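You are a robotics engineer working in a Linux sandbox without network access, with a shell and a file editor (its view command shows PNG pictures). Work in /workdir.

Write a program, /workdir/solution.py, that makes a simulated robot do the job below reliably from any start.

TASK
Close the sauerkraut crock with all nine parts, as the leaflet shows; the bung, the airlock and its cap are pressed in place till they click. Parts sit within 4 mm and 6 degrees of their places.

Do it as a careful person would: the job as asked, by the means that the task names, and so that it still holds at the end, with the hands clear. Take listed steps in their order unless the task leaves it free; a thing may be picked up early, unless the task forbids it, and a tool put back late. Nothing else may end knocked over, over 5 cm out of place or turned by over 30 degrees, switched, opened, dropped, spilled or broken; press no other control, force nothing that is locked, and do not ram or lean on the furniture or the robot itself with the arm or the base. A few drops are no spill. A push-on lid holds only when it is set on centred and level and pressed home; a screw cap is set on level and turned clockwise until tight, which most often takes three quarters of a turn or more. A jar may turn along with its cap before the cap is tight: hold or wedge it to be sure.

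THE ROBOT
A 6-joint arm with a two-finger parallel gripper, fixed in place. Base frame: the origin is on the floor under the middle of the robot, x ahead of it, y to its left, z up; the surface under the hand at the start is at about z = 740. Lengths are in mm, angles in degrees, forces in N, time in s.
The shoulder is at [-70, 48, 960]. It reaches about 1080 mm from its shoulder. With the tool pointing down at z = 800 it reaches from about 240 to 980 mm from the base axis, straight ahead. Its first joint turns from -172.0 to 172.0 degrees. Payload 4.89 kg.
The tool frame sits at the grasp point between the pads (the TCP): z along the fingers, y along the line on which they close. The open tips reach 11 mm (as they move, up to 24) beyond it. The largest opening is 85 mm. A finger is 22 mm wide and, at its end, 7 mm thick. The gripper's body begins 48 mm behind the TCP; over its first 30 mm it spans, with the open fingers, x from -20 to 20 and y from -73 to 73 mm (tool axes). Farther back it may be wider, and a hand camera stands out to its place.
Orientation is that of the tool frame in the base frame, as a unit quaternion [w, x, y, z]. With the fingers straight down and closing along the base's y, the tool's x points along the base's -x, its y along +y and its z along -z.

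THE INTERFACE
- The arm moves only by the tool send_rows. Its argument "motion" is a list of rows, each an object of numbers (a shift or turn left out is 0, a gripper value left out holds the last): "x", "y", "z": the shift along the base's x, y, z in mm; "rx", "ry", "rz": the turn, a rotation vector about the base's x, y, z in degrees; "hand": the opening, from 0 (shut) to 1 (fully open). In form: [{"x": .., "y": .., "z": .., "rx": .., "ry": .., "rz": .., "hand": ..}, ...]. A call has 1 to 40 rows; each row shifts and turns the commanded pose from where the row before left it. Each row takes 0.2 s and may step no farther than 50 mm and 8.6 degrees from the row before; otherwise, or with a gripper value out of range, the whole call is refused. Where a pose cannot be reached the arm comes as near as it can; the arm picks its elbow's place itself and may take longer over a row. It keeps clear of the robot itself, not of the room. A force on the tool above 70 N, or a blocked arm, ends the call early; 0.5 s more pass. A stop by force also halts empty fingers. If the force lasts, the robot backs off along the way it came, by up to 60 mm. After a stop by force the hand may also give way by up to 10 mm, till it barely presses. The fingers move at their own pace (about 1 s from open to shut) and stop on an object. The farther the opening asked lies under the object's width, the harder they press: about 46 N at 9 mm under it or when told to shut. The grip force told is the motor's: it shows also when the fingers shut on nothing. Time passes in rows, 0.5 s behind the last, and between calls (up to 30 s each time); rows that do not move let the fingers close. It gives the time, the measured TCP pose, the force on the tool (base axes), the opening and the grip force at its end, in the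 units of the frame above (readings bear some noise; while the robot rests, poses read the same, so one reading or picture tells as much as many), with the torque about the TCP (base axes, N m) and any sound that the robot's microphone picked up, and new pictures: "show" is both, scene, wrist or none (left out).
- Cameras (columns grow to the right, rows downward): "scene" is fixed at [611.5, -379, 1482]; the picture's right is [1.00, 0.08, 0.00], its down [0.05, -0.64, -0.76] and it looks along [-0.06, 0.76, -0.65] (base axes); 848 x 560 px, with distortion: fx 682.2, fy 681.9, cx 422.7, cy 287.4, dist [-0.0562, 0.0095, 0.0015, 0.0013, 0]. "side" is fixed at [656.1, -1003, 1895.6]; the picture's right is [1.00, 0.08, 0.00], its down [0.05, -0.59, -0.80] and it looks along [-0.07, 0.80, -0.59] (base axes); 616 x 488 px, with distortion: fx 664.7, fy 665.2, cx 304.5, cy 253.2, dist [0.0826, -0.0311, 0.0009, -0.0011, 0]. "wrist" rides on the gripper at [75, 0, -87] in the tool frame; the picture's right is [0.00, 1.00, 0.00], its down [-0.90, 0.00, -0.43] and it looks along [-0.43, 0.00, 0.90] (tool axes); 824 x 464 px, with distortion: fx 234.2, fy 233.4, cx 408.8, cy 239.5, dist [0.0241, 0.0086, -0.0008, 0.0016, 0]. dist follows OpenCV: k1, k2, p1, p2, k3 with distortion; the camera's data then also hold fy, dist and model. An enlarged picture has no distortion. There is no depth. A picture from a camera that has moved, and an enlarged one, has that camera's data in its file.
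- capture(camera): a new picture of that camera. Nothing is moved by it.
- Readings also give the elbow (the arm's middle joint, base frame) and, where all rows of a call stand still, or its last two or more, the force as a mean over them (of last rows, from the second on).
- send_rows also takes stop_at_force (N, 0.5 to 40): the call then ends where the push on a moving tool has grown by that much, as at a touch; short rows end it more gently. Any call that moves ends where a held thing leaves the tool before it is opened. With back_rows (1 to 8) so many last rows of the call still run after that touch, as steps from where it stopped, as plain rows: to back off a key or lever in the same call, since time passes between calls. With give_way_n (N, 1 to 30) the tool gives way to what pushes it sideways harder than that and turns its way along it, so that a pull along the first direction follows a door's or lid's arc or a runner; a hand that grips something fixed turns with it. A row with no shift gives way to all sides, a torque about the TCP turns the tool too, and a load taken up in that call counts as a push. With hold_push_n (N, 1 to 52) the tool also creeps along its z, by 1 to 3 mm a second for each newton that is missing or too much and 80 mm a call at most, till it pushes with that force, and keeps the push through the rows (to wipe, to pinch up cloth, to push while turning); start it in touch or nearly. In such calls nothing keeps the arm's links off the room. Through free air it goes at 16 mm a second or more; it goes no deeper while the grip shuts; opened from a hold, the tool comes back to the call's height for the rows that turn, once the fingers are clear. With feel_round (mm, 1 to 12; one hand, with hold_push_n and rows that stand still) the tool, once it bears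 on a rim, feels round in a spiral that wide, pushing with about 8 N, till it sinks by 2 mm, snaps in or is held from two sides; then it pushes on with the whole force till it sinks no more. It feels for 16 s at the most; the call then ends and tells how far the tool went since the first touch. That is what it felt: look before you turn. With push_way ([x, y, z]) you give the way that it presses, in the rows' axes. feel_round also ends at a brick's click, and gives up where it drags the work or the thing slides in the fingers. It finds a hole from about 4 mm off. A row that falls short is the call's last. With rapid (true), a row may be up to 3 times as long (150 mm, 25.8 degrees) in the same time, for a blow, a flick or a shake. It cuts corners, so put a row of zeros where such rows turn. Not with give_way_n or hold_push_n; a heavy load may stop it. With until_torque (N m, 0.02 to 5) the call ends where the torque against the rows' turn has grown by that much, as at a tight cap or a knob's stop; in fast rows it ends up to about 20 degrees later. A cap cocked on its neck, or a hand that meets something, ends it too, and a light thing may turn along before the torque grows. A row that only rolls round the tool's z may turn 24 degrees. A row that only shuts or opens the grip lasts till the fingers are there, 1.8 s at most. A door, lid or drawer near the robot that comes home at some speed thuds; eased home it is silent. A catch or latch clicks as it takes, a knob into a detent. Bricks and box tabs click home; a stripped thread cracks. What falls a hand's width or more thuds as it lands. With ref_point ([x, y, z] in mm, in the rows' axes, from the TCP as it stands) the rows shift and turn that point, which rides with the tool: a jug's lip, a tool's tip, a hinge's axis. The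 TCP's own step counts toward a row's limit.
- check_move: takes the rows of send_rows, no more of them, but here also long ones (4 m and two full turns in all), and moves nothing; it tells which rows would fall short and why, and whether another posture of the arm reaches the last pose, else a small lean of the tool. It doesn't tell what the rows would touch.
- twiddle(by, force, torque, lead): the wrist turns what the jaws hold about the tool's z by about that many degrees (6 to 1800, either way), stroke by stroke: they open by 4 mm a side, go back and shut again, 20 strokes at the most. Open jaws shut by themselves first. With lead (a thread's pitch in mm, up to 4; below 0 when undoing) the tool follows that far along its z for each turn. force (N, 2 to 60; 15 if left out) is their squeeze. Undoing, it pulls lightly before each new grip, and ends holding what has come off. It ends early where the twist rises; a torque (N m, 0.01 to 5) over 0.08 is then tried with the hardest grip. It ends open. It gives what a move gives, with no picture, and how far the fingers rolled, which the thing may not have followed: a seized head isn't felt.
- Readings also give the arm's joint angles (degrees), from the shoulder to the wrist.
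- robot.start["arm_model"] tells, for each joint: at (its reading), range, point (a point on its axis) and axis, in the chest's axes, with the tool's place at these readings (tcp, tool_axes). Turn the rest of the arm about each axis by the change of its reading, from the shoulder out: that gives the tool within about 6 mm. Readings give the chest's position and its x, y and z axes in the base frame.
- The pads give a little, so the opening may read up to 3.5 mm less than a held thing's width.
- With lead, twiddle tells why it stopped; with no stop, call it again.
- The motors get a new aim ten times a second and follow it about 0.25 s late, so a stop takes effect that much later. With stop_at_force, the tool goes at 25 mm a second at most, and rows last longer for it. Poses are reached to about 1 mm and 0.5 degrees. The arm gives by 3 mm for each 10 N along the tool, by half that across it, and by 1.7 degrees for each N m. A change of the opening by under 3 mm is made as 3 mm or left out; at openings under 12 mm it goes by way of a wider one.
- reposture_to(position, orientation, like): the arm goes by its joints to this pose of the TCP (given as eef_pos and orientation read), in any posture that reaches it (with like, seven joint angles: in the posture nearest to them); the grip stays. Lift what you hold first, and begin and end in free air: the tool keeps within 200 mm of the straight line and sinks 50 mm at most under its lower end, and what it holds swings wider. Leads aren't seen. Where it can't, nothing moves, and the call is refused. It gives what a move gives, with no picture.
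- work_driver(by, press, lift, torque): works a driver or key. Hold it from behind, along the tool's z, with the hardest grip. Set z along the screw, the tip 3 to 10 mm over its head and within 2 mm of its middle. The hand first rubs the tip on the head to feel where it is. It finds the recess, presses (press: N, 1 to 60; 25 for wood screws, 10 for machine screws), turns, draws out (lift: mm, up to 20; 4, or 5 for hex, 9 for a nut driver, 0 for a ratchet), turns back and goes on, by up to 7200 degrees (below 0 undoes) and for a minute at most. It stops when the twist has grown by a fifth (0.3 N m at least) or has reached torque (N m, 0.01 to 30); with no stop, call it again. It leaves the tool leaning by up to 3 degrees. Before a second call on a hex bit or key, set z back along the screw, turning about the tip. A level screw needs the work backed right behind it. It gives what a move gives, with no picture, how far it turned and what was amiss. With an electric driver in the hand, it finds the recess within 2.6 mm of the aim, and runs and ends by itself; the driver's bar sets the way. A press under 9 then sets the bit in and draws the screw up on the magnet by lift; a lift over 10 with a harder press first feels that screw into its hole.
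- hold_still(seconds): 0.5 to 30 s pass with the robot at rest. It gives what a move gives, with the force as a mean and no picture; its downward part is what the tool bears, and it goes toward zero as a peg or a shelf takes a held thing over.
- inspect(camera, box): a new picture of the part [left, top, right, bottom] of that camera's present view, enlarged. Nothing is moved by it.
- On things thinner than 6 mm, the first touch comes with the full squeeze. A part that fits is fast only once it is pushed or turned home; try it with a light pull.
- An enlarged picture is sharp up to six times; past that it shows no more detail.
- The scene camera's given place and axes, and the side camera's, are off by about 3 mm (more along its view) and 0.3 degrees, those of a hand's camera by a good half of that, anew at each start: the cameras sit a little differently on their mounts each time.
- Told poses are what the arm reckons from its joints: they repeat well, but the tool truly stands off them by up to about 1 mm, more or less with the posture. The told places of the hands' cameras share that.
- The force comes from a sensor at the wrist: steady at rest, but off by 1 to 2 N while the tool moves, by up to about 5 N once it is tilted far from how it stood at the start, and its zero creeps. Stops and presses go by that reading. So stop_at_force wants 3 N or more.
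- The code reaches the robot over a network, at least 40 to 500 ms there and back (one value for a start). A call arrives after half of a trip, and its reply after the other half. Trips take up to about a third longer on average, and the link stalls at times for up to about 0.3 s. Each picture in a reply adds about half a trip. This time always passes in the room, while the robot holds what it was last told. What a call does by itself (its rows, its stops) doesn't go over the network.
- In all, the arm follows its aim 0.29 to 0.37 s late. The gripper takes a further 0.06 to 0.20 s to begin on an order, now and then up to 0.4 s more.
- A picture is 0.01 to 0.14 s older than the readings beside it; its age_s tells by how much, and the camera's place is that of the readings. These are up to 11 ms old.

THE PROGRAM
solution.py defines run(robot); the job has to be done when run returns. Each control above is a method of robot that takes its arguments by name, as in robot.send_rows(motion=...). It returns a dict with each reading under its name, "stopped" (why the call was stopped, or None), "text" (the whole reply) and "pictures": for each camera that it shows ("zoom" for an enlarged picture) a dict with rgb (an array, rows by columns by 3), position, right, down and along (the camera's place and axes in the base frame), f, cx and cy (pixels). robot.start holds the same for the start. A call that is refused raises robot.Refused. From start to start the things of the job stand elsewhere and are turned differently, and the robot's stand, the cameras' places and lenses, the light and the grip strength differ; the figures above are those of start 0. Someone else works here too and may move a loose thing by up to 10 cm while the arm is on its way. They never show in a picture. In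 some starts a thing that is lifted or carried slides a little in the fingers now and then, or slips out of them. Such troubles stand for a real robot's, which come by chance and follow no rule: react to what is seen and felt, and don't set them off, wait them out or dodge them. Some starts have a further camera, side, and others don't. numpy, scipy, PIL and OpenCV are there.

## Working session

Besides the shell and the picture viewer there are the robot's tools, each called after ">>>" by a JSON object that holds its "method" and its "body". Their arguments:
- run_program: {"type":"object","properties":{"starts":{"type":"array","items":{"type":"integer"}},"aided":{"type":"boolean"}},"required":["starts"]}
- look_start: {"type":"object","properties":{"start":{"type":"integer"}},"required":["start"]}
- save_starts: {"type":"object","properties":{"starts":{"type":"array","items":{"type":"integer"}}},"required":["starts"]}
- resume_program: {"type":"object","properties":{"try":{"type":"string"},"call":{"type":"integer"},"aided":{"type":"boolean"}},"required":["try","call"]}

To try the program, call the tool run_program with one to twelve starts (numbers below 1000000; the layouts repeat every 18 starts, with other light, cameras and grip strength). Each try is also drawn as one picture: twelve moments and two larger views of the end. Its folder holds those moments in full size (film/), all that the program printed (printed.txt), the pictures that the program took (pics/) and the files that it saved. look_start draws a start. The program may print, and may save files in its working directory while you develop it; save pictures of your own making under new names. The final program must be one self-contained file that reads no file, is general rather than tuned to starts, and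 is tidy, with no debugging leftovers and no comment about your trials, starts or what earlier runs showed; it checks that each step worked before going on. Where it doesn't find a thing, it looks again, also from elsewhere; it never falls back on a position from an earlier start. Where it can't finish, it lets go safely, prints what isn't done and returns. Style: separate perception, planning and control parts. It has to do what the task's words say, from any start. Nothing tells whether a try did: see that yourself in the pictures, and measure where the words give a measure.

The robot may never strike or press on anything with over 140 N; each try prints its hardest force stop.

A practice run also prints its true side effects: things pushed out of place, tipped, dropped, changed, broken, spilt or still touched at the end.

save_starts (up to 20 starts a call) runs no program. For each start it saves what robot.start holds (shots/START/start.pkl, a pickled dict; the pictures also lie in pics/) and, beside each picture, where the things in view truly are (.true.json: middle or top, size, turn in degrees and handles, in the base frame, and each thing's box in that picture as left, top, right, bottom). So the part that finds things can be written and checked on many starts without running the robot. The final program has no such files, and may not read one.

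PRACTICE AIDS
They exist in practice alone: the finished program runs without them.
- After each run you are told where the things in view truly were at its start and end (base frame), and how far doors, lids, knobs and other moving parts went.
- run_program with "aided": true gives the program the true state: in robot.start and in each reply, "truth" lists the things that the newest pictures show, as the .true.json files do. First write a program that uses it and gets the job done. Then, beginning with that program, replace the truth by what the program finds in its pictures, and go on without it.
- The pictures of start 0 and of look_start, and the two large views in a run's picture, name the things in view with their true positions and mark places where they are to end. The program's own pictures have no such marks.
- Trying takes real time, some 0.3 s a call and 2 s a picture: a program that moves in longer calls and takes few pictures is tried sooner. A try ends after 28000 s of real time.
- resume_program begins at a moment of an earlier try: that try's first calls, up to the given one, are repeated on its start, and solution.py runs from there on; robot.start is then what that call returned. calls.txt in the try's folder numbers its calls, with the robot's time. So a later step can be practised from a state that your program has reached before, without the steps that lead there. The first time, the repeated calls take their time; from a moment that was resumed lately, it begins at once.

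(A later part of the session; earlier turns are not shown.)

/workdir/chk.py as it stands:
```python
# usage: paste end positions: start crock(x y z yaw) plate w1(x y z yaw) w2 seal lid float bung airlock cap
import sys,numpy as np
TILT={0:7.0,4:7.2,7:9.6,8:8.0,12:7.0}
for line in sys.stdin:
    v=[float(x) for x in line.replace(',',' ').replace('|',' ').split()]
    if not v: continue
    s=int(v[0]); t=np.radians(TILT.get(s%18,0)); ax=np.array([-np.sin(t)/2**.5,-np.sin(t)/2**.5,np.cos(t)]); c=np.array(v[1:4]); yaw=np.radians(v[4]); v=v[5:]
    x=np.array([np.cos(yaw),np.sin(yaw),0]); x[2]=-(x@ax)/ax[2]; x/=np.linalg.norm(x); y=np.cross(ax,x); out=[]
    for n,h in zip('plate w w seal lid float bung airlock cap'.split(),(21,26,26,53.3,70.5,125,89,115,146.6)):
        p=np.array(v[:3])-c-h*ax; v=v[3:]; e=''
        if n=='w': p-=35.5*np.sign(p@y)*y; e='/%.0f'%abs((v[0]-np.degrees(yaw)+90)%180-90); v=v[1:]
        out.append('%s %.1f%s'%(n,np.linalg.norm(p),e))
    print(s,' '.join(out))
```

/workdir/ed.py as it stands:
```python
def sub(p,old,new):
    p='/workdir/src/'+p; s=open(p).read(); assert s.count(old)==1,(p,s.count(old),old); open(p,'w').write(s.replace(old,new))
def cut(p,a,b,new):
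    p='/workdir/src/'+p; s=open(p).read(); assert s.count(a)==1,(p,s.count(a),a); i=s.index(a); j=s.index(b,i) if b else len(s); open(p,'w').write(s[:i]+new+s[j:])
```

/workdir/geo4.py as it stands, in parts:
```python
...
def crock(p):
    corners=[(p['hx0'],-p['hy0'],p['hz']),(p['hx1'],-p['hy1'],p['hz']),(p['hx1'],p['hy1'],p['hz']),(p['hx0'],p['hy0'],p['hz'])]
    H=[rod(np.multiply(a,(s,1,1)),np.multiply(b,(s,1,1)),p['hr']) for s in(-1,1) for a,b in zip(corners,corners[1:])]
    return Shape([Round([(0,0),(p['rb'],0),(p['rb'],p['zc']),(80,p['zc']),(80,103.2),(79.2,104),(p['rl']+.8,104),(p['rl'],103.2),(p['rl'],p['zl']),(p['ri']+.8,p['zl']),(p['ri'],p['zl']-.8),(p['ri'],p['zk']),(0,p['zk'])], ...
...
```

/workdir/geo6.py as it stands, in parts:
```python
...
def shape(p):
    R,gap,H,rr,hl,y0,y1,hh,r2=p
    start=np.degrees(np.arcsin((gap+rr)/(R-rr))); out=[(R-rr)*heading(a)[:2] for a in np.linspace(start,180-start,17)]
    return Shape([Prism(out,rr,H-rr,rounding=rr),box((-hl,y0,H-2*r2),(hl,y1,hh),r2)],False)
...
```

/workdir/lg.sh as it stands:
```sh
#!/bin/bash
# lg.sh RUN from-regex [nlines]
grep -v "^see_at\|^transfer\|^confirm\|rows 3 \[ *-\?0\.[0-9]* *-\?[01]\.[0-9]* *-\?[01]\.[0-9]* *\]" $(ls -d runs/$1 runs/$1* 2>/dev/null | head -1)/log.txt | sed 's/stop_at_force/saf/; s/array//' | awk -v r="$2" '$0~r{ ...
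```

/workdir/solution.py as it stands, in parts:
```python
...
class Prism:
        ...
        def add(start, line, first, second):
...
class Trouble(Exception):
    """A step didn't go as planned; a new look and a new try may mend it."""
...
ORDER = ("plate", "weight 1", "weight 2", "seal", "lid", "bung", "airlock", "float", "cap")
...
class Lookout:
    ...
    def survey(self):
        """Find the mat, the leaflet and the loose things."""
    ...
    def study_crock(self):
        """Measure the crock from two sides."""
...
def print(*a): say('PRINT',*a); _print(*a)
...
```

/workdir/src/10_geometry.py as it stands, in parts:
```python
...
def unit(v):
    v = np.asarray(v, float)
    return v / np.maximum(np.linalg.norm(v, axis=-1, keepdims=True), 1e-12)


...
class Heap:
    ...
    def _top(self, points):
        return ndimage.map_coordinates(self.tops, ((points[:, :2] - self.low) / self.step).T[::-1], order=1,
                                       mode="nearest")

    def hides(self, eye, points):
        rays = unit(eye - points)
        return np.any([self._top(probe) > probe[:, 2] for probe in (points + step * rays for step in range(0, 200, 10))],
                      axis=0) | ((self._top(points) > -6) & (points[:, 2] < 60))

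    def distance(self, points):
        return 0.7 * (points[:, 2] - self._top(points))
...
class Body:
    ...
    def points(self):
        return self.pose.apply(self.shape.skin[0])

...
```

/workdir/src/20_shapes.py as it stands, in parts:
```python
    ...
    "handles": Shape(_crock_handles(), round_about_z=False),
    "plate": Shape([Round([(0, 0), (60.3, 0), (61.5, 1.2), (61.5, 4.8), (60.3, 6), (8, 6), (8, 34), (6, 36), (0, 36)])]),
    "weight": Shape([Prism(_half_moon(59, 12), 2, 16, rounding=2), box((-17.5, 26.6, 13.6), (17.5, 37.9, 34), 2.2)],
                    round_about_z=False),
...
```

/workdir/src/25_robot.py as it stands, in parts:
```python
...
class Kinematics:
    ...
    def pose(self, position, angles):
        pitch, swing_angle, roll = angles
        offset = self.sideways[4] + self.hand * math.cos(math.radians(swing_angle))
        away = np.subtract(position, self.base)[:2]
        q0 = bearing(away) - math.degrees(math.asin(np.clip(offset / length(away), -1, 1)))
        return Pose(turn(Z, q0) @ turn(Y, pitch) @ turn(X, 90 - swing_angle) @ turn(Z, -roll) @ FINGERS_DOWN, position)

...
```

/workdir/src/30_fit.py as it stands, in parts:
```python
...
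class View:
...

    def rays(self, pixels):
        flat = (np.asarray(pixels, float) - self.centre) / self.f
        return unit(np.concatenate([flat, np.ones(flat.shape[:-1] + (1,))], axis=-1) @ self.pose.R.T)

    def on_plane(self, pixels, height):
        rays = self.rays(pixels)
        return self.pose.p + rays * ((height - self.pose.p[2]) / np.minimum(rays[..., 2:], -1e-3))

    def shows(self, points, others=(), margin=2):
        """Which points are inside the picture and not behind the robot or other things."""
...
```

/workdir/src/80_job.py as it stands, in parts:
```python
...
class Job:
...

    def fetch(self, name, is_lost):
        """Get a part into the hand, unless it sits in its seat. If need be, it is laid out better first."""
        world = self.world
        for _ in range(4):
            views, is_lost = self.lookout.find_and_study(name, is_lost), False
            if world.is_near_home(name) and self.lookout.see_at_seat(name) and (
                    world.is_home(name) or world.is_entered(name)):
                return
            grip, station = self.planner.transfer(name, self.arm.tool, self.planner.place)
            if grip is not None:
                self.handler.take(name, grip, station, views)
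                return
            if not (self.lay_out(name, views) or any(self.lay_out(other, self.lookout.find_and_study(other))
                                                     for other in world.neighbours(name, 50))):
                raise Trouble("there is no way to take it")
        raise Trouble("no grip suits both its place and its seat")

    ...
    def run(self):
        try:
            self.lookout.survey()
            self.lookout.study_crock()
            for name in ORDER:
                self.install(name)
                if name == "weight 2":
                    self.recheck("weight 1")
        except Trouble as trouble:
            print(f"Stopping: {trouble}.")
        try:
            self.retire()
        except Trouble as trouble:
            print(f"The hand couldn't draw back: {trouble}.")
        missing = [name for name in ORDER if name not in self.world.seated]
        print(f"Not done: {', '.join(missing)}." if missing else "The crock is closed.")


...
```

>>> {"method": "run_program", "body": {"starts": [108,112,133,116,120,77,78,81]}}

```text
start 108: the program ran to its end; ended at 735 s after 387 calls; force stops 0; side effects: none; picture: runs/030_start108/film.png
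truly, at the start (base frame, mm): sauerkraut crock middle [521.0, 354.0, 800.0], turned -143.0 degrees; press plate middle [515.0, 699.0, 770.0], turned -45.0 degrees; half-moon weight middle [603.0, 550.0, 769.0], turned -11.0 degrees; half-moon weight middle [392.0, 814.0, 769.0], turned 80.0 degrees; crock seal middle [348.0, 595.0, 757.0], turned -172.0 degrees; crock lid middle [948.0, 344.0, 770.0], turned -25.0 degrees; airlock float middle [658.0, 289.0, 769.0], turned -153.0 degrees; rubber bung middle [852.0, 128.0, 752.0], turned -116.0 degrees; airlock middle [702.0, 332.0, 770.0], turned 140.0 degrees; airlock cap middle [740.0, 153.0, 752.0], turned -73.0 degrees
truly, at the end (base frame, mm): sauerkraut crock middle [521.0, 354.0, 800.0], turned -143.0 degrees; press plate middle [518.0, 352.0, 821.0], turned -98.0 degrees; half-moon weight middle [538.0, 322.0, 825.0], turned -144.0 degrees; half-moon weight middle [496.0, 379.0, 827.0], turned 37.0 degrees; crock seal middle [517.0, 349.0, 854.0], turned -148.0 degrees; crock lid middle [515.0, 348.0, 870.0], turned 92.0 degrees; airlock float middle [508.0, 342.0, 924.0], turned -180.0 degrees; rubber bung middle [513.0, 346.0, 889.0], turned -106.0 degrees; airlock middle [511.0, 344.0, 915.0], turned 47.0 degrees; airlock cap middle [508.0, 341.0, 946.0], turned 16.0 degrees
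plate: stopped in row 5: the held thing left the tool; the commanded pose is now the measured one
weight 2: the fingers didn't close on it as they should
The crock is closed.

start 112: the program ran to its end; ended at 690 s after 337 calls; force stops 1, the hardest at 70 N; side effects: none; picture: runs/030_start112/film.png
truly, at the start (base frame, mm): sauerkraut crock middle [459.0, 271.0, 800.0], turned 58.0 degrees; press plate middle [556.0, 476.0, 770.0], turned 68.0 degrees; half-moon weight middle [375.0, 450.0, 769.0], turned 130.0 degrees; half-moon weight middle [402.0, 720.0, 769.0], turned -45.0 degrees; crock seal middle [308.0, 605.0, 757.0], turned -45.0 degrees; crock lid middle [762.0, 342.0, 770.0], turned 167.0 degrees; airlock float middle [672.0, 214.0, 769.0], turned -109.0 degrees; rubber bung middle [706.0, 33.0, 752.0], turned 41.0 degrees; airlock middle [688.0, 101.0, 770.0], turned -88.0 degrees; airlock cap middle [791.0, 44.0, 758.0], turned 72.0 degrees; checked towel middle [179.0, 774.0, 764.0], its own corners [[46.0, 763.0, 745.0], [157.0, 761.0, 741.0], [257.0, 863.0, 741.0], [280.0, 722.0, 742.0]], 16% lying open
truly, at the end (base frame, mm): sauerkraut crock middle [459.0, 271.0, 800.0], turned 58.0 degrees; press plate middle [457.0, 269.0, 821.0], turned 83.0 degrees; half-moon weight middle [427.0, 287.0, 825.0], turned 58.0 degrees; half-moon weight middle [488.0, 250.0, 827.0], turned -122.0 degrees; crock seal middle [456.0, 267.0, 853.0], turned -74.0 degrees; crock lid middle [454.0, 266.0, 870.0], turned -174.0 degrees; airlock float middle [449.0, 262.0, 925.0], turned -90.0 degrees; rubber bung middle [452.0, 265.0, 889.0], turned 174.0 degrees; airlock middle [450.0, 263.0, 915.0], turned -103.0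 degrees; airlock cap middle [447.0, 260.0, 947.0], turned 58.0 degrees; checked towel middle [179.0, 774.0, 764.0], its own corners [[46.0, 763.0, 745.0], [157.0, 761.0, 741.0], [257.0, 863.0, 741.0], [280.0, 722.0, 742.0]], 16% lying open
bung: the fingers met something
airlock: it isn't where it was; looking again
The crock is closed.

start 133: the program ran to its end; ended at 622 s after 331 calls; force stops 0; side effects: none; picture: runs/030_start133/film.png
truly, at the start (base frame, mm): sauerkraut crock middle [446.0, 391.0, 803.0], turned 131.0 degrees; press plate middle [539.0, 567.0, 770.0], turned 69.0 degrees; half-moon weight middle [346.0, 581.0, 769.0], turned 46.0 degrees; half-moon weight middle [331.0, 861.0, 769.0], turned -45.0 degrees; crock seal middle [237.0, 746.0, 757.0], turned -45.0 degrees; crock lid middle [802.0, 421.0, 770.0], turned -70.0 degrees; airlock float middle [605.0, 200.0, 757.0], turned -175.0 degrees; rubber bung middle [631.0, 261.0, 764.0], turned 116.0 degrees; airlock middle [657.0, 355.0, 770.0], turned 150.0 degrees; airlock cap middle [492.0, 221.0, 746.0], turned -55.0 degrees; yellow t-shirt middle [889.0, 116.0, 772.0], its own corners (two of the hem, then the upper outer ends) [[948.0, 63.0, 741.0], [891.0, 108.0, 741.0], [924.0, 220.0, 741.0], [874.0, 23.0, 741.0]], the middle of its top edge [846.0, 191.0, 745.0], 20% lying open
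truly, at the end (base frame, mm): sauerkraut crock middle [445.0, 390.0, 803.0], turned 131.0 degrees; press plate middle [442.0, 387.0, 824.0], turned 109.0 degrees; half-moon weight middle [467.0, 411.0, 834.0], turned -48.0 degrees; half-moon weight middle [416.0, 364.0, 823.0], turned 132.0 degrees; crock seal middle [439.0, 383.0, 856.0], turned -89.0 degrees; crock lid middle [438.0, 383.0, 873.0], turned 14.0 degrees; airlock float middle [430.0, 373.0, 926.0], turned 171.0 degrees; rubber bung middle [436.0, 380.0, 891.0], turned 166.0 degrees; airlock middle [433.0, 377.0, 917.0], turned -11.0 degrees; airlock cap middle [429.0, 374.0, 948.0], turned -23.0 degrees; yellow t-shirt middle [889.0, 116.0, 772.0], its own corners (two of the hem, then the upper outer ends) [[948.0, 63.0, 741.0], [891.0, 108.0, 741.0], [924.0, 220.0, 741.0], [874.0, 23.0, 741.0]], the middle of its top edge [846.0, 191.0, 745.0], 20% lying open
The crock is closed.

start 116: the program ran to its end; ended at 661 s after 334 calls; force stops 0; side effects: none; picture: runs/030_start116/film.png
truly, at the start (base frame, mm): sauerkraut crock middle [505.0, 315.0, 802.0], turned 35.0 degrees; press plate middle [515.0, 628.0, 770.0], turned -45.0 degrees; half-moon weight middle [357.0, 419.0, 762.0], turned 28.0 degrees; half-moon weight middle [437.0, 755.0, 769.0], turned -45.0 degrees; crock seal middle [343.0, 640.0, 757.0], turned -45.0 degrees; crock lid middle [846.0, 357.0, 770.0], turned -16.0 degrees; airlock float middle [898.0, 101.0, 757.0], turned -44.0 degrees; rubber bung middle [681.0, 223.0, 764.0], turned -18.0 degrees; airlock middle [867.0, 58.0, 758.0], turned -33.0 degrees; airlock cap middle [643.0, 78.0, 746.0], turned -170.0 degrees; green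 work board middle [615.0, 431.0, 754.0], turned -45.0 degrees
truly, at the end (base frame, mm): sauerkraut crock middle [504.0, 315.0, 802.0], turned 35.0 degrees; press plate middle [502.0, 313.0, 822.0], turned -55.0 degrees; half-moon weight middle [481.0, 341.0, 828.0], turned 36.0 degrees; half-moon weight middle [523.0, 283.0, 826.0], turned -144.0 degrees; crock seal middle [499.0, 310.0, 855.0], turned -79.0 degrees; crock lid middle [498.0, 309.0, 871.0], turned -37.0 degrees; airlock float middle [492.0, 302.0, 925.0], turned -42.0 degrees; rubber bung middle [496.0, 307.0, 890.0], turned 10.0 degrees; airlock middle [494.0, 304.0, 916.0], turned 60.0 degrees; airlock cap middle [491.0, 301.0, 947.0], turned -149.0 degrees; green work board middle [615.0, 432.0, 754.0], turned -45.0 degrees
The crock is closed.

start 120: the program ran to its end; ended at 612 s after 340 calls; force stops 0; side effects: none; picture: runs/030_start120/film.png
truly, at the start (base frame, mm): sauerkraut crock middle [585.0, 292.0, 801.0], turned 116.0 degrees; press plate middle [550.0, 663.0, 770.0], turned -45.0 degrees; half-moon weight middle [463.0, 425.0, 765.0], turned -153.0 degrees; half-moon weight middle [472.0, 791.0, 769.0], turned -45.0 degrees; crock seal middle [301.0, 613.0, 757.0], turned 142.0 degrees; crock lid middle [853.0, 393.0, 770.0], turned -133.0 degrees; airlock float middle [903.0, 95.0, 750.0], turned -134.0 degrees; rubber bung middle [742.0, 122.0, 752.0], turned -132.0 degrees; airlock middle [868.0, 196.0, 770.0], turned -34.0 degrees; airlock cap middle [812.0, 94.0, 754.0], turned -78.0 degrees
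truly, at the end (base frame, mm): sauerkraut crock middle [585.0, 292.0, 801.0], turned 116.0 degrees; press plate middle [582.0, 290.0, 821.0], turned -73.0 degrees; half-moon weight middle [615.0, 304.0, 831.0], turned -64.0 degrees; half-moon weight middle [551.0, 275.0, 822.0], turned 116.0 degrees; crock seal middle [580.0, 288.0, 854.0], turned -162.0 degrees; crock lid middle [580.0, 287.0, 871.0], turned -139.0 degrees; airlock float middle [573.0, 282.0, 925.0], turned -164.0 degrees; rubber bung middle [578.0, 286.0, 889.0], turned -114.0 degrees; airlock middle [576.0, 283.0, 915.0], turned 42.0 degrees; airlock cap middle [573.0, 281.0, 947.0], turned -16.0 degrees
float: it lies the other way round
The crock is closed.

start 77: the program ran to its end; ended at 591 s after 327 calls; force stops 0; side effects: none; picture: runs/030_start77/film.png
truly, at the start (base frame, mm): sauerkraut crock middle [531.0, 473.0, 804.0], turned -29.0 degrees; press plate middle [479.0, 734.0, 770.0], turned -45.0 degrees; half-moon weight middle [384.0, 617.0, 769.0], turned -45.0 degrees; half-moon weight middle [401.0, 861.0, 769.0], turned -45.0 degrees; crock seal middle [307.0, 746.0, 757.0], turned -45.0 degrees; crock lid middle [871.0, 449.0, 770.0], turned -16.0 degrees; airlock float middle [667.0, 191.0, 757.0], turned -13.0 degrees; rubber bung middle [644.0, 255.0, 752.0], turned -147.0 degrees; airlock middle [707.0, 350.0, 770.0], turned 5.0 degrees; airlock cap middle [616.0, 111.0, 746.0], turned 23.0 degrees; green work board middle [580.0, 538.0, 754.0], turned -45.0 degrees
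truly, at the end (base frame, mm): sauerkraut crock middle [531.0, 473.0, 804.0], turned -29.0 degrees; press plate middle [531.0, 474.0, 825.0], turned -72.0 degrees; half-moon weight middle [549.0, 504.0, 830.0], turned -30.0 degrees; half-moon weight middle [514.0, 442.0, 830.0], turned 150.0 degrees; crock seal middle [531.0, 473.0, 857.0], turned -94.0 degrees; crock lid middle [531.0, 473.0, 874.0], turned -175.0 degrees; airlock float middle [532.0, 473.0, 929.0], turned 37.0 degrees; rubber bung middle [531.0, 473.0, 893.0], turned -128.0 degrees; airlock middle [531.0, 473.0, 919.0], turned 99.0 degrees; airlock cap middle [531.0, 473.0, 951.0], turned 53.0 degrees; green work board middle [580.0, 538.0, 754.0], turned -45.0 degrees
The crock is closed.

start 78: the program ran to its end; ended at 740 s after 424 calls; force stops 1, the hardest at 70 N; side effects: none; picture: runs/030_start78/film.png
truly, at the start (base frame, mm): sauerkraut crock middle [558.0, 443.0, 804.0], turned -45.0 degrees; press plate middle [479.0, 663.0, 770.0], turned -45.0 degrees; half-moon weight middle [486.0, 282.0, 761.0], turned 98.0 degrees; half-moon weight middle [401.0, 791.0, 769.0], turned -45.0 degrees; crock seal middle [307.0, 675.0, 757.0], turned -45.0 degrees; crock lid middle [891.0, 379.0, 768.0], turned -54.0 degrees; airlock float middle [696.0, 311.0, 769.0], turned 86.0 degrees; rubber bung middle [651.0, 279.0, 764.0], turned -97.0 degrees; airlock middle [528.0, 209.0, 758.0], turned -5.0 degrees; airlock cap middle [675.0, 46.0, 746.0], turned -3.0 degrees; green work board middle [580.0, 467.0, 754.0], turned -45.0 degrees
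truly, at the end (base frame, mm): sauerkraut crock middle [558.0, 444.0, 804.0], turned -45.0 degrees; press plate middle [558.0, 443.0, 825.0], turned -23.0 degrees; half-moon weight middle [533.0, 418.0, 830.0], turned 135.0 degrees; half-moon weight middle [583.0, 469.0, 830.0], turned -45.0 degrees; crock seal middle [558.0, 445.0, 857.0], turned -69.0 degrees; crock lid middle [559.0, 443.0, 874.0], turned -35.0 degrees; airlock float middle [559.0, 443.0, 929.0], turned 69.0 degrees; rubber bung middle [559.0, 443.0, 893.0], turned -106.0 degrees; airlock middle [559.0, 443.0, 919.0], turned -36.0 degrees; airlock cap middle [559.0, 443.0, 951.0], turned 2.0 degrees; green work board middle [580.0, 467.0, 754.0], turned -45.0 degrees
plate: the fingers didn't close on it as they should
seal: stopped in row 4: the held thing left the tool; the commanded pose is now the measured one
seal: stopped in row 5: the held thing left the tool; the commanded pose is now the measured one
seal: it doesn't go in
The crock is closed.

start 81: the program ran to its end; ended at 589 s after 342 calls; force stops 0; side effects: none; picture: runs/030_start81/film.png
truly, at the start (base frame, mm): sauerkraut crock middle [638.0, 424.0, 804.0], turned -139.0 degrees; press plate middle [550.0, 734.0, 770.0], turned -45.0 degrees; half-moon weight middle [441.0, 541.0, 768.0], turned -125.0 degrees; half-moon weight middle [472.0, 861.0, 769.0], turned -45.0 degrees; crock seal middle [378.0, 746.0, 757.0], turned -45.0 degrees; crock lid middle [814.0, 539.0, 770.0], turned -44.0 degrees; airlock float middle [832.0, 133.0, 757.0], turned 147.0 degrees; rubber bung middle [706.0, 237.0, 752.0], turned 97.0 degrees; airlock middle [867.0, 183.0, 770.0], turned -118.0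 degrees; airlock cap middle [780.0, 195.0, 754.0], turned 162.0 degrees
truly, at the end (base frame, mm): sauerkraut crock middle [639.0, 424.0, 804.0], turned -139.0 degrees; press plate middle [639.0, 424.0, 825.0], turned -57.0 degrees; half-moon weight middle [616.0, 451.0, 830.0], turned 40.0 degrees; half-moon weight middle [662.0, 398.0, 830.0], turned -140.0 degrees; crock seal middle [639.0, 424.0, 857.0], turned -118.0 degrees; crock lid middle [638.0, 424.0, 874.0], turned -1.0 degrees; airlock float middle [638.0, 424.0, 929.0], turned 170.0 degrees; rubber bung middle [638.0, 424.0, 893.0], turned 144.0 degrees; airlock middle [638.0, 424.0, 919.0], turned -35.0 degrees; airlock cap middle [638.0, 424.0, 951.0], turned -119.0 degrees
The crock is closed.
```

```bash
cd /workdir && python3 chk.py <<'EOF'
108 521 354 800 -143 | 518 352 821 | 538 322 825 -144 | 496 379 827 37 | 517 349 854 | 515 348 870 | 508 342 924 | 513 346 889 | 511 344 915 | 508 341 946
112 459 271 800 58 | 457 269 821 | 427 287 825 58 | 488 250 827 -122 | 456 267 853 | 454 266 870 | 449 262 925 | 452 265 889 | 450 263 915 | 447 260 947
133 445 390 803 131 | 442 387 824 | 467 411 834 -48 | 416 364 823 132 | 439 383 856 | 438 383 873 | 430 373 926 | 436 380 891 | 433 377 917 | 429 374 948
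116 504 315 802 35 | 502 313 822 | 481 341 828 36 | 523 283 826 -144 | 499 310 855 | 498 309 871 | 492 302 925 | 496 307 890 | 494 304 916 | 491 301 947
120 585 292 801 116 | 582 290 821 | 615 304 831 -64 | 551 275 822 116 | 580 288 854 | 580 287 871 | 573 282 925 | 578 286 889 | 576 283 915 | 573 281 947
77 531 473 804 -29 | 531 474 825 | 549 504 830 -30 | 514 442 830 150 | 531 473 857 | 531 473 874 | 532 473 929 | 531 473 893 | 531 473 919 | 531 473 951
78 558 444 804 -45 | 558 443 825 | 533 418 830 135 | 583 469 830 -45 | 558 445 857 | 559 443 874 | 559 443 929 | 559 443 893 | 559 443 919 | 559 443 951
81 639 424 804 -139 | 639 424 825 | 616 451 830 40 | 662 398 830 -140 | 639 424 857 | 638 424 874 | 638 424 929 | 638 424 893 | 638 424 919 | 638 424 951
EOF
for s in 108 112 133 116 120 77 78 81; do echo $s snaps $(grep -c "snap" runs/030_start$s/log.txt) $(tail -1 runs/030_start$s/log.txt); done
```

```text
108 plate 1.2 w 2.6/1 w 1.8/0 seal 1.3 lid 0.1 float 2.5 bung 0.8 airlock 0.9 cap 0.7
112 plate 0.3 w 0.7/0 w 1.3/0 seal 1.9 lid 1.8 float 2.5 bung 2.2 airlock 2.7 cap 2.7
133 plate 0.8 w 1.9/1 w 0.6/1 seal 0.9 lid 1.9 float 2.3 bung 1.6 airlock 1.8 cap 1.9
116 plate 0.8 w 0.7/1 w 1.5/1 seal 0.4 lid 1.6 float 1.1 bung 1.1 airlock 1.4 cap 1.5
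120 plate 1.5 w 1.2/0 w 0.9/0 seal 0.7 lid 1.5 float 1.5 bung 1.8 airlock 1.3 cap 1.8
77 plate 1.0 w 0.8/1 w 0.2/1 seal 0.3 lid 0.5 float 1.0 bung 0.0 airlock 0.0 cap 0.4
78 plate 1.0 w 0.9/0 w 0.1/0 seal 1.0 lid 1.5 float 1.4 bung 1.4 airlock 1.4 cap 1.5
81 plate 0.0 w 0.4/1 w 0.8/1 seal 0.3 lid 1.1 float 1.0 bung 1.0 airlock 1.0 cap 1.1
108 snaps 3 end cpu 147.26 MB 418
112 snaps 3 end cpu 144.41 MB 395
133 snaps 3 end cpu 123.89 MB 432
116 snaps 3 end cpu 84.89 MB 446
120 snaps 3 end cpu 121.52 MB 377
77 snaps 3 end cpu 122.10 MB 398
78 snaps 3 end cpu 128.41 MB 439
81 snaps 3 end cpu 91.54 MB 417
```

```bash
cd /workdir && ./lg.sh 030_start108 "^install weight 2" 32 | cut -c1-190; echo ------; ./lg.sh 030_start78 "^install plate" 26 | cut -c1-190
```

```text
install weight 2 [call 102, cpu 105]
fetch weight 2 [call 102, cpu 105]
study weight 2 [call 102, cpu 105]
   #103 t214.4 rows 12 [ 96.5 194.8 -89.6]   -> [581.5 557.6 872. ] F [0.7 0.1 0.1] w 85.30 0.10  
  fit43 recognise weight v [41, 42] 0.47 [0.63, 0.31] mid [601.4 550.9 767.4] tilt 1.4 yaw -10.4 
   grip pitch 0 w 12 p [ 0.  32.3 44.8] lean 1 open 30
take weight 2 [call 105, cpu 107]
   #106 t218.6 rows 6 [ 18.8  -7.8 -16.7]   -> [600.4 550.1 854.9] F [0.3 0.5 0.2] w 85.30 0.00  
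  fit44 fit_body weight v [41, 42, 43, 44] 0.48 [0.44, 0.43, 0.51, 0.54] mid [602.3 550.4 768.9] tilt 1.3 yaw -11.3 moved [ 0.8 -0.4  1.5] 1.8deg
   #109 t221.6 rows 2 [0. 0. 0.] hand 30.0  -> [600.4 550.1 854.9] F [-0.1  0.6  0.5] w 29.70 0.00  
   #110 t223.1 rows 3 [  1.5  -1.5 -18.1]   -> [601.9 548.3 836.9] F [ 0.7 -0.3  0.2] w 29.70 0.20  
   #111 t226.2 rows 11 [  0.3  -0.7 -40.1]  {'saf': 6} -> [602.  547.4 797. ] F [0.5 0.1 0.6] w 29.70 0.10  
   #113 t230.0 rows 2 [0. 0. 0.] hand 30.0  -> [602.  547.4 797. ] F [0.5 0.2 0.6] w 30.50 0.10  
TROUBLE in take the fingers didn't close on it as they should
PRINT weight 2: the fingers didn't close on it as they should
recover weight 2 the fingers didn't close on it as they should [call 113, cpu 107]
   #114 t231.5 rows 3 [-0.1  0.5 18. ]   -> [601.7 546.9 814.9] F [ 0.7  0.2 -0.2] w 30.50 0.10  
   #115 t233.4 rows 5 [ 0.1  2.1 41.9]   -> [602.  549.2 857.3] F [0.2 0.1 0.3] w 30.50 0.10  
   #116 t235.5 rows 2 [0. 0. 0.] hand 85.0  -> [602.  549.2 857.2] F [0.3 0.3 0.2] w 85.30 0.00  
fetch weight 2 [call 116, cpu 107]
search weight 2 [call 116, cpu 107]
   #117 t240.2 rows 17 [ 25.  -13.  213.6]   -> [ 627.1  535.8 1071.3] F [ 0.3 -0.3  0.1] w 85.30 0.00  
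spot weight 2 [call 119, cpu 108]
  fit45 find weight v [45, 46] 0.72 [0.68, 0.76] mid [531.6 551.5 768. ] tilt 1.5 yaw -13.3 
study weight 2 [call 119, cpu 109]
   #120 t245.6 rows 12 [-111.9   32.2 -197.7]   -> [515.  568.2 873.7] F [0.6 0.2 0.1] w 85.30 0.00  
  fit46 recognise weight v [47, 48] 0.58 [0.53, 0.62] mid [531.2 552.5 764.5] tilt 0.7 yaw -13.3 
   grip pitch 0 w 12 p [ 0.  32.3 44.8] lean 1 open 30
take weight 2 [call 122, cpu 110]
   #123 t250.8 rows 11 [ 16.5 -18.5 -21.3]   -> [531.3 549.9 852.3] F [0.7 0.5 0.5] w 85.30 0.00  
  fit47 fit_body weight v [47, 48, 49, 50] 0.52 [0.44, 0.6, 0.54, 0.48] mid [531.  551.7 766.3] tilt 1.3 yaw -13.2 moved [-0.2 -0.8  1.8] 0.9deg
   #126 t253.7 rows 2 [0. 0. 0.] hand 30.0  -> [531.3 549.9 851.3] F [0.5 0.6 0.5] w 30.50 0.00  
------
install plate [call 23, cpu 74]
fetch plate [call 23, cpu 74]
study plate [call 23, cpu 74]
   #24 t67.1 rows 21 [-15.3  77.  -44.4]   -> [475.6 640.3 876.7] F [-0.   0.2  0.1] w 85.20 0.10  
  fit24 recognise plate v [17, 18] 0.71 [0.74, 0.69] mid [480.3 664.1 770.8] tilt 0.1 yaw 0.0 
   grip pitch 0 w 16 p [-0.   0.  36.8] lean 0 open 34
take plate [call 26, cpu 75]
   #27 t70.8 rows 7 [  4.8  23.7 -27.1]   -> [480.4 663.9 849.2] F [-0.2  0.4 -0.1] w 85.20 0.10  
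  fit25 fit_body plate v [17, 18, 19, 20] 0.70 [0.74, 0.67, 0.79, 0.61] mid [479.8 664.  770.9] tilt 0.1 yaw 0.0 moved [-0.4 -0.1  0.1] 0.1deg
   #30 t73.5 rows 2 [0. 0. 0.] hand 34.0  -> [480.4 663.9 849.3] F [-0.4  0.1 -0.1] w 33.60 0.00  
   #31 t74.9 rows 3 [ -0.5   0.1 -19.6]   -> [480.2 663.9 829.9] F [0.5 0.5 0.4] w 33.60 0.10  
   #32 t78.0 rows 11 [ -0.3   0.1 -40.2]  {'saf': 6} -> [480.4 664.  789.7] F [-0.2  0.3  0.1] w 33.60 0.10  
   #34 t81.6 rows 2 [0. 0. 0.] hand 34.0  -> [480.4 664.  789.7] F [-0.3  0.3  0.3] w 34.40 0.00  
TROUBLE in take the fingers didn't close on it as they should
PRINT plate: the fingers didn't close on it as they should
recover plate the fingers didn't close on it as they should [call 34, cpu 75]
   #35 t83.2 rows 4 [-0.1 -0.  18. ]   -> [480.2 663.7 807. ] F [-0.6  0.2 -1.2] w 34.40 0.00  
   #36 t85.0 rows 5 [-0.2  0.2 42.7]   -> [479.8 663.9 850. ] F [-0.4  0.8  0.1] w 34.40 0.10  
   #37 t87.1 rows 2 [0. 0. 0.] hand 85.0  -> [479.8 664.  849.9] F [-0.5  0.9 -0. ] w 85.20 0.00  
fetch plate [call 37, cpu 75]
search plate [call 37, cpu 75]
   #38 t91.7 rows 17 [ -7.3  27.6 220.9]   -> [ 472.8  691.1 1070.7] F [ 0.1 -0.   0.1] w 85.20 0.20  
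spot plate [call 40, cpu 76]
  fit26 find plate v [21, 22] 0.75 [0.73, 0.78] mid [462.4 580.2 770.9] tilt 1.2 yaw 0.0 
study plate [call 40, cpu 76]
   #41 t96.0 rows 12 [   6.  -127.4 -194.3]   -> [479.1 564.  876.4] F [ 0.1  0.5 -0.5] w 85.20 0.10  
```

```bash
cd /workdir && for r in 017 018 022 025 027 028 030; do grep -h "^TROUBLE" runs/${r}_start*/log.txt; done | sed 's/; the commanded.*//; s/row [0-9]*/row N/' | cut -c1-110 | sort | uniq -c | sort -rn; echo; for r in 017 018 022 025 027 028 030; do grep -h "left the tool\|slipped out" runs/${r}_start*/printed.txt; done | cut -d: -f1 | sort | uniq -c
```

```text
     28 TROUBLE in study it isn't where it was
     17 TROUBLE in take the fingers met something
     13 TROUBLE in take the fingers didn't close on it as they should
     12 TROUBLE in take stopped in row N: the held thing left the tool
      8 TROUBLE in secure it sits badly
      8 TROUBLE in press_home it can't be reached from above
      6 TROUBLE in line_up stopped in row N: the held thing left the tool
      5 TROUBLE in put it doesn't go in
      3 TROUBLE in secure it isn't in its seat
      3 TROUBLE in confirm it has been moved
      2 TROUBLE in install gave up on the bung
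      1 TROUBLE in install gave up on the weight 1
      1 TROUBLE in install gave up on the cap
      1 TROUBLE in install gave up on the airlock
      1 TROUBLE in confirm it lies the other way round

      1 bung
      2 cap
      1 float
      7 lid
      1 plate
      3 seal
      3 weight 1
```

```bash
cd /workdir && cat x_fault.py; ./lg.sh 030_start78 "^install seal" 200 | grep -v "fit[0-9]* fit_body other" | cut -c1-175 | sed -n '1,200p' | grep -n "TROUBLE\|recognise\|find\|grip pitch\|=>\|TOUCH\|left the" | head -40
```

```text
# ---- practice only: let go of each part once on its way ----
_RNG=np.random.default_rng(int(time.time()*1e6)%2**31); _DROPPED={}; _ARMED=[None]
_line_up=Handler.line_up
def _lu(self,name):
    if _DROPPED.get(name,0)<DROPS.get(name,1): _ARMED[0]=name
    try: return _line_up(self,name)
    finally: _ARMED[0]=None
Handler.line_up=_lu
_move=Arm.move
def _mv(self,poses,pace=45.0,rest=3):
    if _ARMED[0] and pace==45.0:
        name=_ARMED[0]; _ARMED[0]=None; _DROPPED[name]=_DROPPED.get(name,0)+1
        rows=[dict(r) for r in self._rows(poses,pace)]; k=int(len(rows)*_RNG.uniform(0.15,0.85))
        rows[k]['hand']=min(1,(self.opening+30)/85); self._send(rows[:k+3]+[STILL]*3); say('INJECT',name,k,len(rows))
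        raise Trouble('let go')
    return _move(self,poses,pace,rest)
Arm.move=_mv
DROPS={'cap':2,'float':2,'bung':2}
def _print(*a):
    if 'let go' not in a[0] and 'looking again' not in a[0]: __import__('builtins').print(*a)
# ---- practice only: the crock is believed to be elsewhere, once, as if it had been moved ----
_SHIFT_AT=[ORDER[int(_RNG.integers(9))]]
_put=Handler.put
def _pt(self,name,is_retry):
    if _SHIFT_AT[0]==name and _DROPPED.get(name,0)>=DROPS.get(name,1):
        _SHIFT_AT[0]=None; W=self.world; c=W.loose['crock'].pose; d=_RNG.uniform(25,95)*heading(_RNG.uniform(0,360))
        W.move_crock(c.shifted(d)); say('INJECT crock',name,d)
    return _put(self,name,is_retry)
Handler.put=_pt
5:  fit57 recognise seal v [55, 56] 0.53 [0.58, 0.49] mid [308.5 675.9 758.5] tilt 0.3 yaw 0.0 
6:   grip pitch 0 w 8.50 p [ 0.  69.4 30. ] lean 0 open 26.50
14:   #144 t264.9 rows 5 [ 0.2  0.3 41.7]   -> [310.1 745.5 842.8] F [ 0.   0.  -0.1] w 1.60 0.00 stopped in row 4: the held thing left the tool; the commanded pose is now the me
15:TROUBLE in take stopped in row 4: the held thing left the tool; the commanded pose is now the measured one
16:PRINT seal: stopped in row 4: the held thing left the tool; the commanded pose is now the measured one
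17:recover seal stopped in row 4: the held thing left the tool; the commanded pose is now the measured one [call 144, cpu 94]
24:  fit59 find seal v [59, 60] 0.81 [0.78, 0.84] mid [310.1 682.6 758.7] tilt 0.3 yaw 0.1 
27:  fit60 recognise seal v [61, 62] 0.53 [0.53, 0.52] mid [309.4 681.6 758.6] tilt 0.6 yaw -0.1 
28:   grip pitch 0 w 8.50 p [ 0.  69.4 30. ] lean 1 open 26.50
36:   #165 t301.4 rows 5 [-0.1 -0.5 41.6]   -> [339.3 744.1 843.2] F [-0.5  0.1 -0.4] w 2.40 0.10 stopped in row 5: the held thing left the tool; the commanded pose is now the me
37:TROUBLE in take stopped in row 5: the held thing left the tool; the commanded pose is now the measured one
38:PRINT seal: stopped in row 5: the held thing left the tool; the commanded pose is now the measured one
39:recover seal stopped in row 5: the held thing left the tool; the commanded pose is now the measured one [call 165, cpu 99]
46:  fit62 find seal v [65, 66] 0.81 [0.78, 0.84] mid [313.6 688.6 758.9] tilt 0.2 yaw 0.1 
49:  fit63 recognise seal v [67, 68] 0.54 [0.54, 0.54] mid [312.6 687.8 758.4] tilt 0.3 yaw -0.1 
50:   grip pitch 0 w 8.50 p [ 0.  69.4 30. ] lean 0 open 26.50
64:   #191 t348.2 rows 18 [  0.5  -0.1 -17.9]  {'saf': 4} -> [627.4 438.1 883.2] F [-0.4  0.2  0.9] w 8.00 40.00 TOUCH 
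67:TROUBLE in put it doesn't go in
77:   #202 t365.2 rows 19 [ -0.3  -0.1 -18.2]  {'saf': 4} -> [627.5 439.2 882.9] F [-0.2  0.   1.1] w 8.00 39.90 TOUCH 
87:   => seal True [ 0.8 -0.4  0.3]
92:  fit72 recognise lid v [77, 78] 0.66 [0.61, 0.71] mid [892.  379.7 767.7] tilt 8.6 yaw -0.3 
93:   grip pitch 24 w 44 p [ 7.   0.  44.3] lean 19 open 62
107:   #232 t417.9 rows 21 [  1.    0.2 -20.8]  {'saf': 4} -> [553.1 441.5 901.6] F [-0.2  0.  -3.1] w 42.80 46.90 TOUCH 
115:   => lid True [0.9 1.3 0.8]
120:  fit79 recognise bung v [85, 86] 0.77 [0.9, 0.64] mid [651.8 279.9 763.7] tilt 0.4 yaw 0.0 
121:   grip pitch 0 w 30 p [-0.  0. 38.] lean 0 open 48
136:   #257 t459.2 rows 26 [  0.2   0.  -25.9]  {'saf': 4} -> [559.2 443.2 928. ] F [-0.5 -0.5  1. ] w 30.00 44.40 TOUCH 
150:   => bung True [0.2 5.2 0.2]
155:   #276 t489.4 rows 15 [  0.2   0.4 -14.1]  {'saf': 4} -> [559.9 443.3 935. ] F [-0.1  0.1  0.3] w 7.60 0.00 TOUCH 
170:   => bung True [ 0.2 -0.2  0.1]
175:  fit92 recognise airlock v [95, 96] 0.59 [0.66, 0.52] mid [529.1 210.  757.4] tilt 90.0 yaw -5.6 
176:   grip pitch 45 w 36 p [13.   0.  56.3] lean 45 open 54
```

```bash
cd /workdir && awk '/^put seal/{c++} c>=1' runs/030_start78/log.txt | sed -n 1,42p | cut -c1-170
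```

```text
put seal [call 183, cpu 103]
line_up seal [call 183, cpu 103]
   #184 t337.8 rows 17 [ 252.1 -278.8   69.5]   -> [627.8 437.1 911.9] F [-0.2  0.2 -0.8] w 8.00 40.20  
see_at_seat seal [call 184, cpu 103]
  fit65 fit_body other v [71, 72] 0.53 [0.54, 0.52] mid [558.4 444.  803.7] tilt 0.1 yaw 135.3 moved [-0.5  0.3 -0.7] 0.2deg
  fit66 fit_body seal v [71, 72] 0.50 [0.54, 0.45] mid [559.  443.1 886.3] tilt 1.2 yaw -95.3 moved [ 0.5 -0.6 -2.2] 1.6deg
   #187 t340.2 rows 4 [ -0.2   1.1 -18.1]   -> [628.2 438.4 894.1] F [-0.2  0.7 -0.1] w 8.00 39.80  
   #188 t341.7 rows 3 [-0.4 -0.2 -0.2]   -> [627.1 438.4 893.9] F [-0.3  0.6 -0.3] w 8.00 39.70  
   #189 t343.1 rows 3 [ 0.4 -0.2 -0.1]   -> [628.1 438.1 893.7] F [-0.3  0.6 -0.1] w 8.00 39.90  
   #190 t344.5 rows 3 [-0.4  0.   0.1]   -> [627.1 438.3 893.7] F [-0.3  0.5 -0.3] w 8.00 39.90  
   #191 t348.2 rows 18 [  0.5  -0.1 -17.9]  {'stop_at_force': 4} -> [627.4 438.1 883.2] F [-0.4  0.2  0.9] w 8.00 40.00 TOUCH 
   #192 t349.6 rows 3 [-0. -0. -2.]   -> [627.3 438.1 883.2] F [-1.1 -0.1  4.2] w 8.00 39.90  
   #193 t351.1 rows 3 [-0.1 -0.1 -1. ]   -> [627.4 438.1 883.2] F [-1.5 -0.4  6.3] w 8.00 39.60  
   #194 t352.5 rows 3 [-0.1 -0.1  2.8]   -> [627.4 438.1 883.2] F [-0.4  0.2  0.8] w 8.00 40.20  
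   #195 t353.9 rows 3 [-0.  -0.   0.9]   -> [627.5 437.7 883.8] F [-0.2  0.3 -0.4] w 8.00 40.10  
TROUBLE in put it doesn't go in
PRINT seal: it doesn't go in
recover seal it doesn't go in [call 195, cpu 104]
   #196 t355.5 rows 4 [ 0.1  0.3 18. ]   -> [627.6 437.8 901.5] F [-0.2  0.2 -1. ] w 8.00 39.80  
   #197 t356.9 rows 3 [ 0.   0.3 10.3]   -> [627.3 437.8 911.7] F [-0.4  0.3 -0.3] w 8.00 40.40  
put seal [call 197, cpu 104]
line_up seal [call 197, cpu 104]
   #198 t359.0 rows 6 [0.4 0.9 0.1]   -> [627.7 439.1 911.7] F [ 0.3  0.2 -1. ] w 8.00 40.00  
see_at_seat seal [call 198, cpu 104]
  fit67 fit_body other v [73, 74] 0.54 [0.53, 0.54] mid [558.5 444.1 803.6] tilt 0.2 yaw 135.2 moved [ 0.   0.1 -0.2] 0.2deg
  fit68 fit_body seal v [73, 74] 0.51 [0.53, 0.48] mid [558.7 444.3 887. ] tilt 0.3 yaw -94.9 moved [ 0.3 -0.  -0.4] 0.3deg
   #201 t361.5 rows 4 [ -0.1  -0.4 -18.1]   -> [627.9 438.8 893.8] F [ 0.1  0.5 -0.1] w 8.00 39.90  
   #202 t365.2 rows 19 [ -0.3  -0.1 -18.2]  {'stop_at_force': 4} -> [627.5 439.2 882.9] F [-0.2  0.   1.1] w 8.00 39.90 TOUCH 
   #203 t366.6 rows 3 [-0.  -0.1 -2. ]   -> [627.5 439.2 882.8] F [-0.7 -0.3  4.1] w 8.00 40.50  
   #204 t368.1 rows 3 [-0.1 -0.1 -1. ]   -> [627.5 439.2 882.8] F [-1.1 -0.5  6.2] w 8.00 39.80  
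   #205 t369.5 rows 3 [-0.1 -0.1  2.7]   -> [627.5 439.2 882.8] F [0.  0.1 0.8] w 8.00 40.20  
   #206 t370.9 rows 3 [-0.  -0.   0.8]   -> [627.5 439.2 882.8] F [0.1 0.1 0.1] w 8.00 39.80  
   #207 t372.5 rows 2 [0. 0. 0.] hand 17.5  -> [627.6 439.2 882.9] F [-0.1  0.2  0.1] w 17.60 0.00  
   #208 t373.9 rows 3 [ 0.  -0.2 18. ]   -> [627.4 438.4 901.3] F [-0.4 -0.1 -0.8] w 17.60 0.00  
   #209 t375.8 rows 5 [ 0.2  0.1 45.3]   -> [627.4 438.3 946.6] F [-0.2  0.5 -0.4] w 17.60 0.00  
   #210 t378.0 rows 2 [0. 0. 0.] hand 85.0  -> [627.5 438.3 946.5] F [-0.   0.6 -0.6] w 85.20 0.00  
secure seal [call 210, cpu 104]
see_at_seat seal [call 210, cpu 104]
  fit69 fit_body other v [75, 76] 0.56 [0.6, 0.52] mid [558.7 444.  803.8] tilt 0.3 yaw 134.8 moved [ 0.2 -0.1  0.3] 0.4deg
  fit70 fit_body seal v [75, 76] 0.57 [0.5, 0.64] mid [558.5 444.5 857.1] tilt 0.1 yaw -94.9 moved [-0.1  0.1 -1.1] 0.3deg
  fit71 fit_body seal v [75, 76] 0.57 [0.5, 0.65] mid [558.5 444.6 857.1] tilt 0.1 yaw -94.9 moved [0. 0. 0.] 0.3deg
   => seal True [ 0.8 -0.4  0.3]
```

```bash
cd /workdir && cat > /tmp/e2.py <<'EOF'
from ed import *
sub('80_job.py','''    def fetch(self, name, is_lost):''','''    def get_bearings(self):
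        """Find the things on the table, and measure the crock."""
        for _ in range(3):
            try:
                self.lookout.survey()
                self.lookout.study_crock()
                return
            except Trouble as trouble:
                print(f"first look: {trouble}")
        raise Trouble("the crock and its parts can't be made out")

    def fetch(self, name, is_lost):''')
sub('80_job.py','''            self.lookout.survey()
            self.lookout.study_crock()
            for name in ORDER:''','''            self.get_bearings()
            for name in ORDER:''')
EOF
python3 /tmp/e2.py; python3 build.py; awk 'length>120{print FILENAME": "FNR": "length}' src/*.py; python3 -m pyflakes solution.py 2>&1 | head; python3 - <<'EOF'
import ast,re,collections
src=open('/workdir/solution.py').read(); t=ast.parse(src)
words=collections.Counter(re.findall(r'[A-Za-z_]\w*',src))
names=set()
for n in ast.walk(t):
    if isinstance(n,(ast.FunctionDef,ast.ClassDef)): names.add(n.name)
    if isinstance(n,ast.Name) and isinstance(n.ctx,ast.Store): names.add(n.id)
    if isinstance(n,ast.Attribute) and isinstance(n.ctx,ast.Store): names.add(n.attr)
    if isinstance(n,ast.arg): names.add(n.arg)
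    if isinstance(n,ast.alias): names.add(n.asname or n.name)
print([n for n in names if words[n]<2])
for f in ast.walk(t):
    if isinstance(f,ast.FunctionDef):
        loads={n.id for n in ast.walk(f) if isinstance(n,ast.Name) and isinstance(n.ctx,ast.Load)}
        st={n.id for n in ast.walk(f) if isinstance(n,ast.Name) and isinstance(n.ctx,ast.Store)}|{a.arg for a in f.args.args}
        u=st-loads-{'_','self'}
        if u: print(f.name,u)
EOF
cat build.py
```

```text
2292 lines
src/10_geometry.py: 256: 121
src/20_shapes.py: 29: 121
python3.13: No module named pyflakes
['on_plane', '__matmul__']
"""python3 build.py [extra files...]  -> solution.py = src/*.py + extras (dev hooks)"""
import glob,sys
txt=''.join(open(f).read().rstrip('\n')+'\n\n\n' for f in sorted(glob.glob('/workdir/src/*.py'))+sys.argv[1:]).rstrip('\n')+'\n'
open('/workdir/solution.py','w').write(txt); compile(txt,'solution.py','exec'); print(len(txt.splitlines()),'lines')
```

```bash
cd /workdir && cat > /tmp/e3.py <<'EOF'
from ed import *
sub('30_fit.py','''    def rays(self, pixels):
        flat = (np.asarray(pixels, float) - self.centre) / self.f
        return unit(np.concatenate([flat, np.ones(flat.shape[:-1] + (1,))], axis=-1) @ self.pose.R.T)

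    def on_plane(self, pixels, height):
        rays = self.rays(pixels)
        return self.pose.p + rays * ((height - self.pose.p[2]) / np.minimum(rays[..., 2:], -1e-3))

''','')
sub('10_geometry.py','''        rays = unit(eye - points)
        return np.any([self._top(probe) > probe[:, 2] for probe in (points + step * rays for step in range(0, 200, 10))],
                      axis=0) | ((self._top(points) > -6) & (points[:, 2] < 60))
''','''        rays = unit(eye - points)
        probes = (points + step * rays for step in range(0, 200, 10))
        behind = np.any([self._top(probe) > probe[:, 2] for probe in probes], axis=0)
        return behind | ((self._top(points) > -6) & (points[:, 2] < 60))
''')
sub('20_shapes.py','''(8, 6), (8, 34), (6, 36), (0, 36)])]),''','''(8, 6), (8, 34), (6, 36),
                           (0, 36)])]),''')
EOF
python3 /tmp/e3.py; grep -n "\.rays(" src/*.py; python3 build.py x_log.py; awk 'length>120{print FILENAME": "FNR": "length}' src/*.py
```

```text
2363 lines
```

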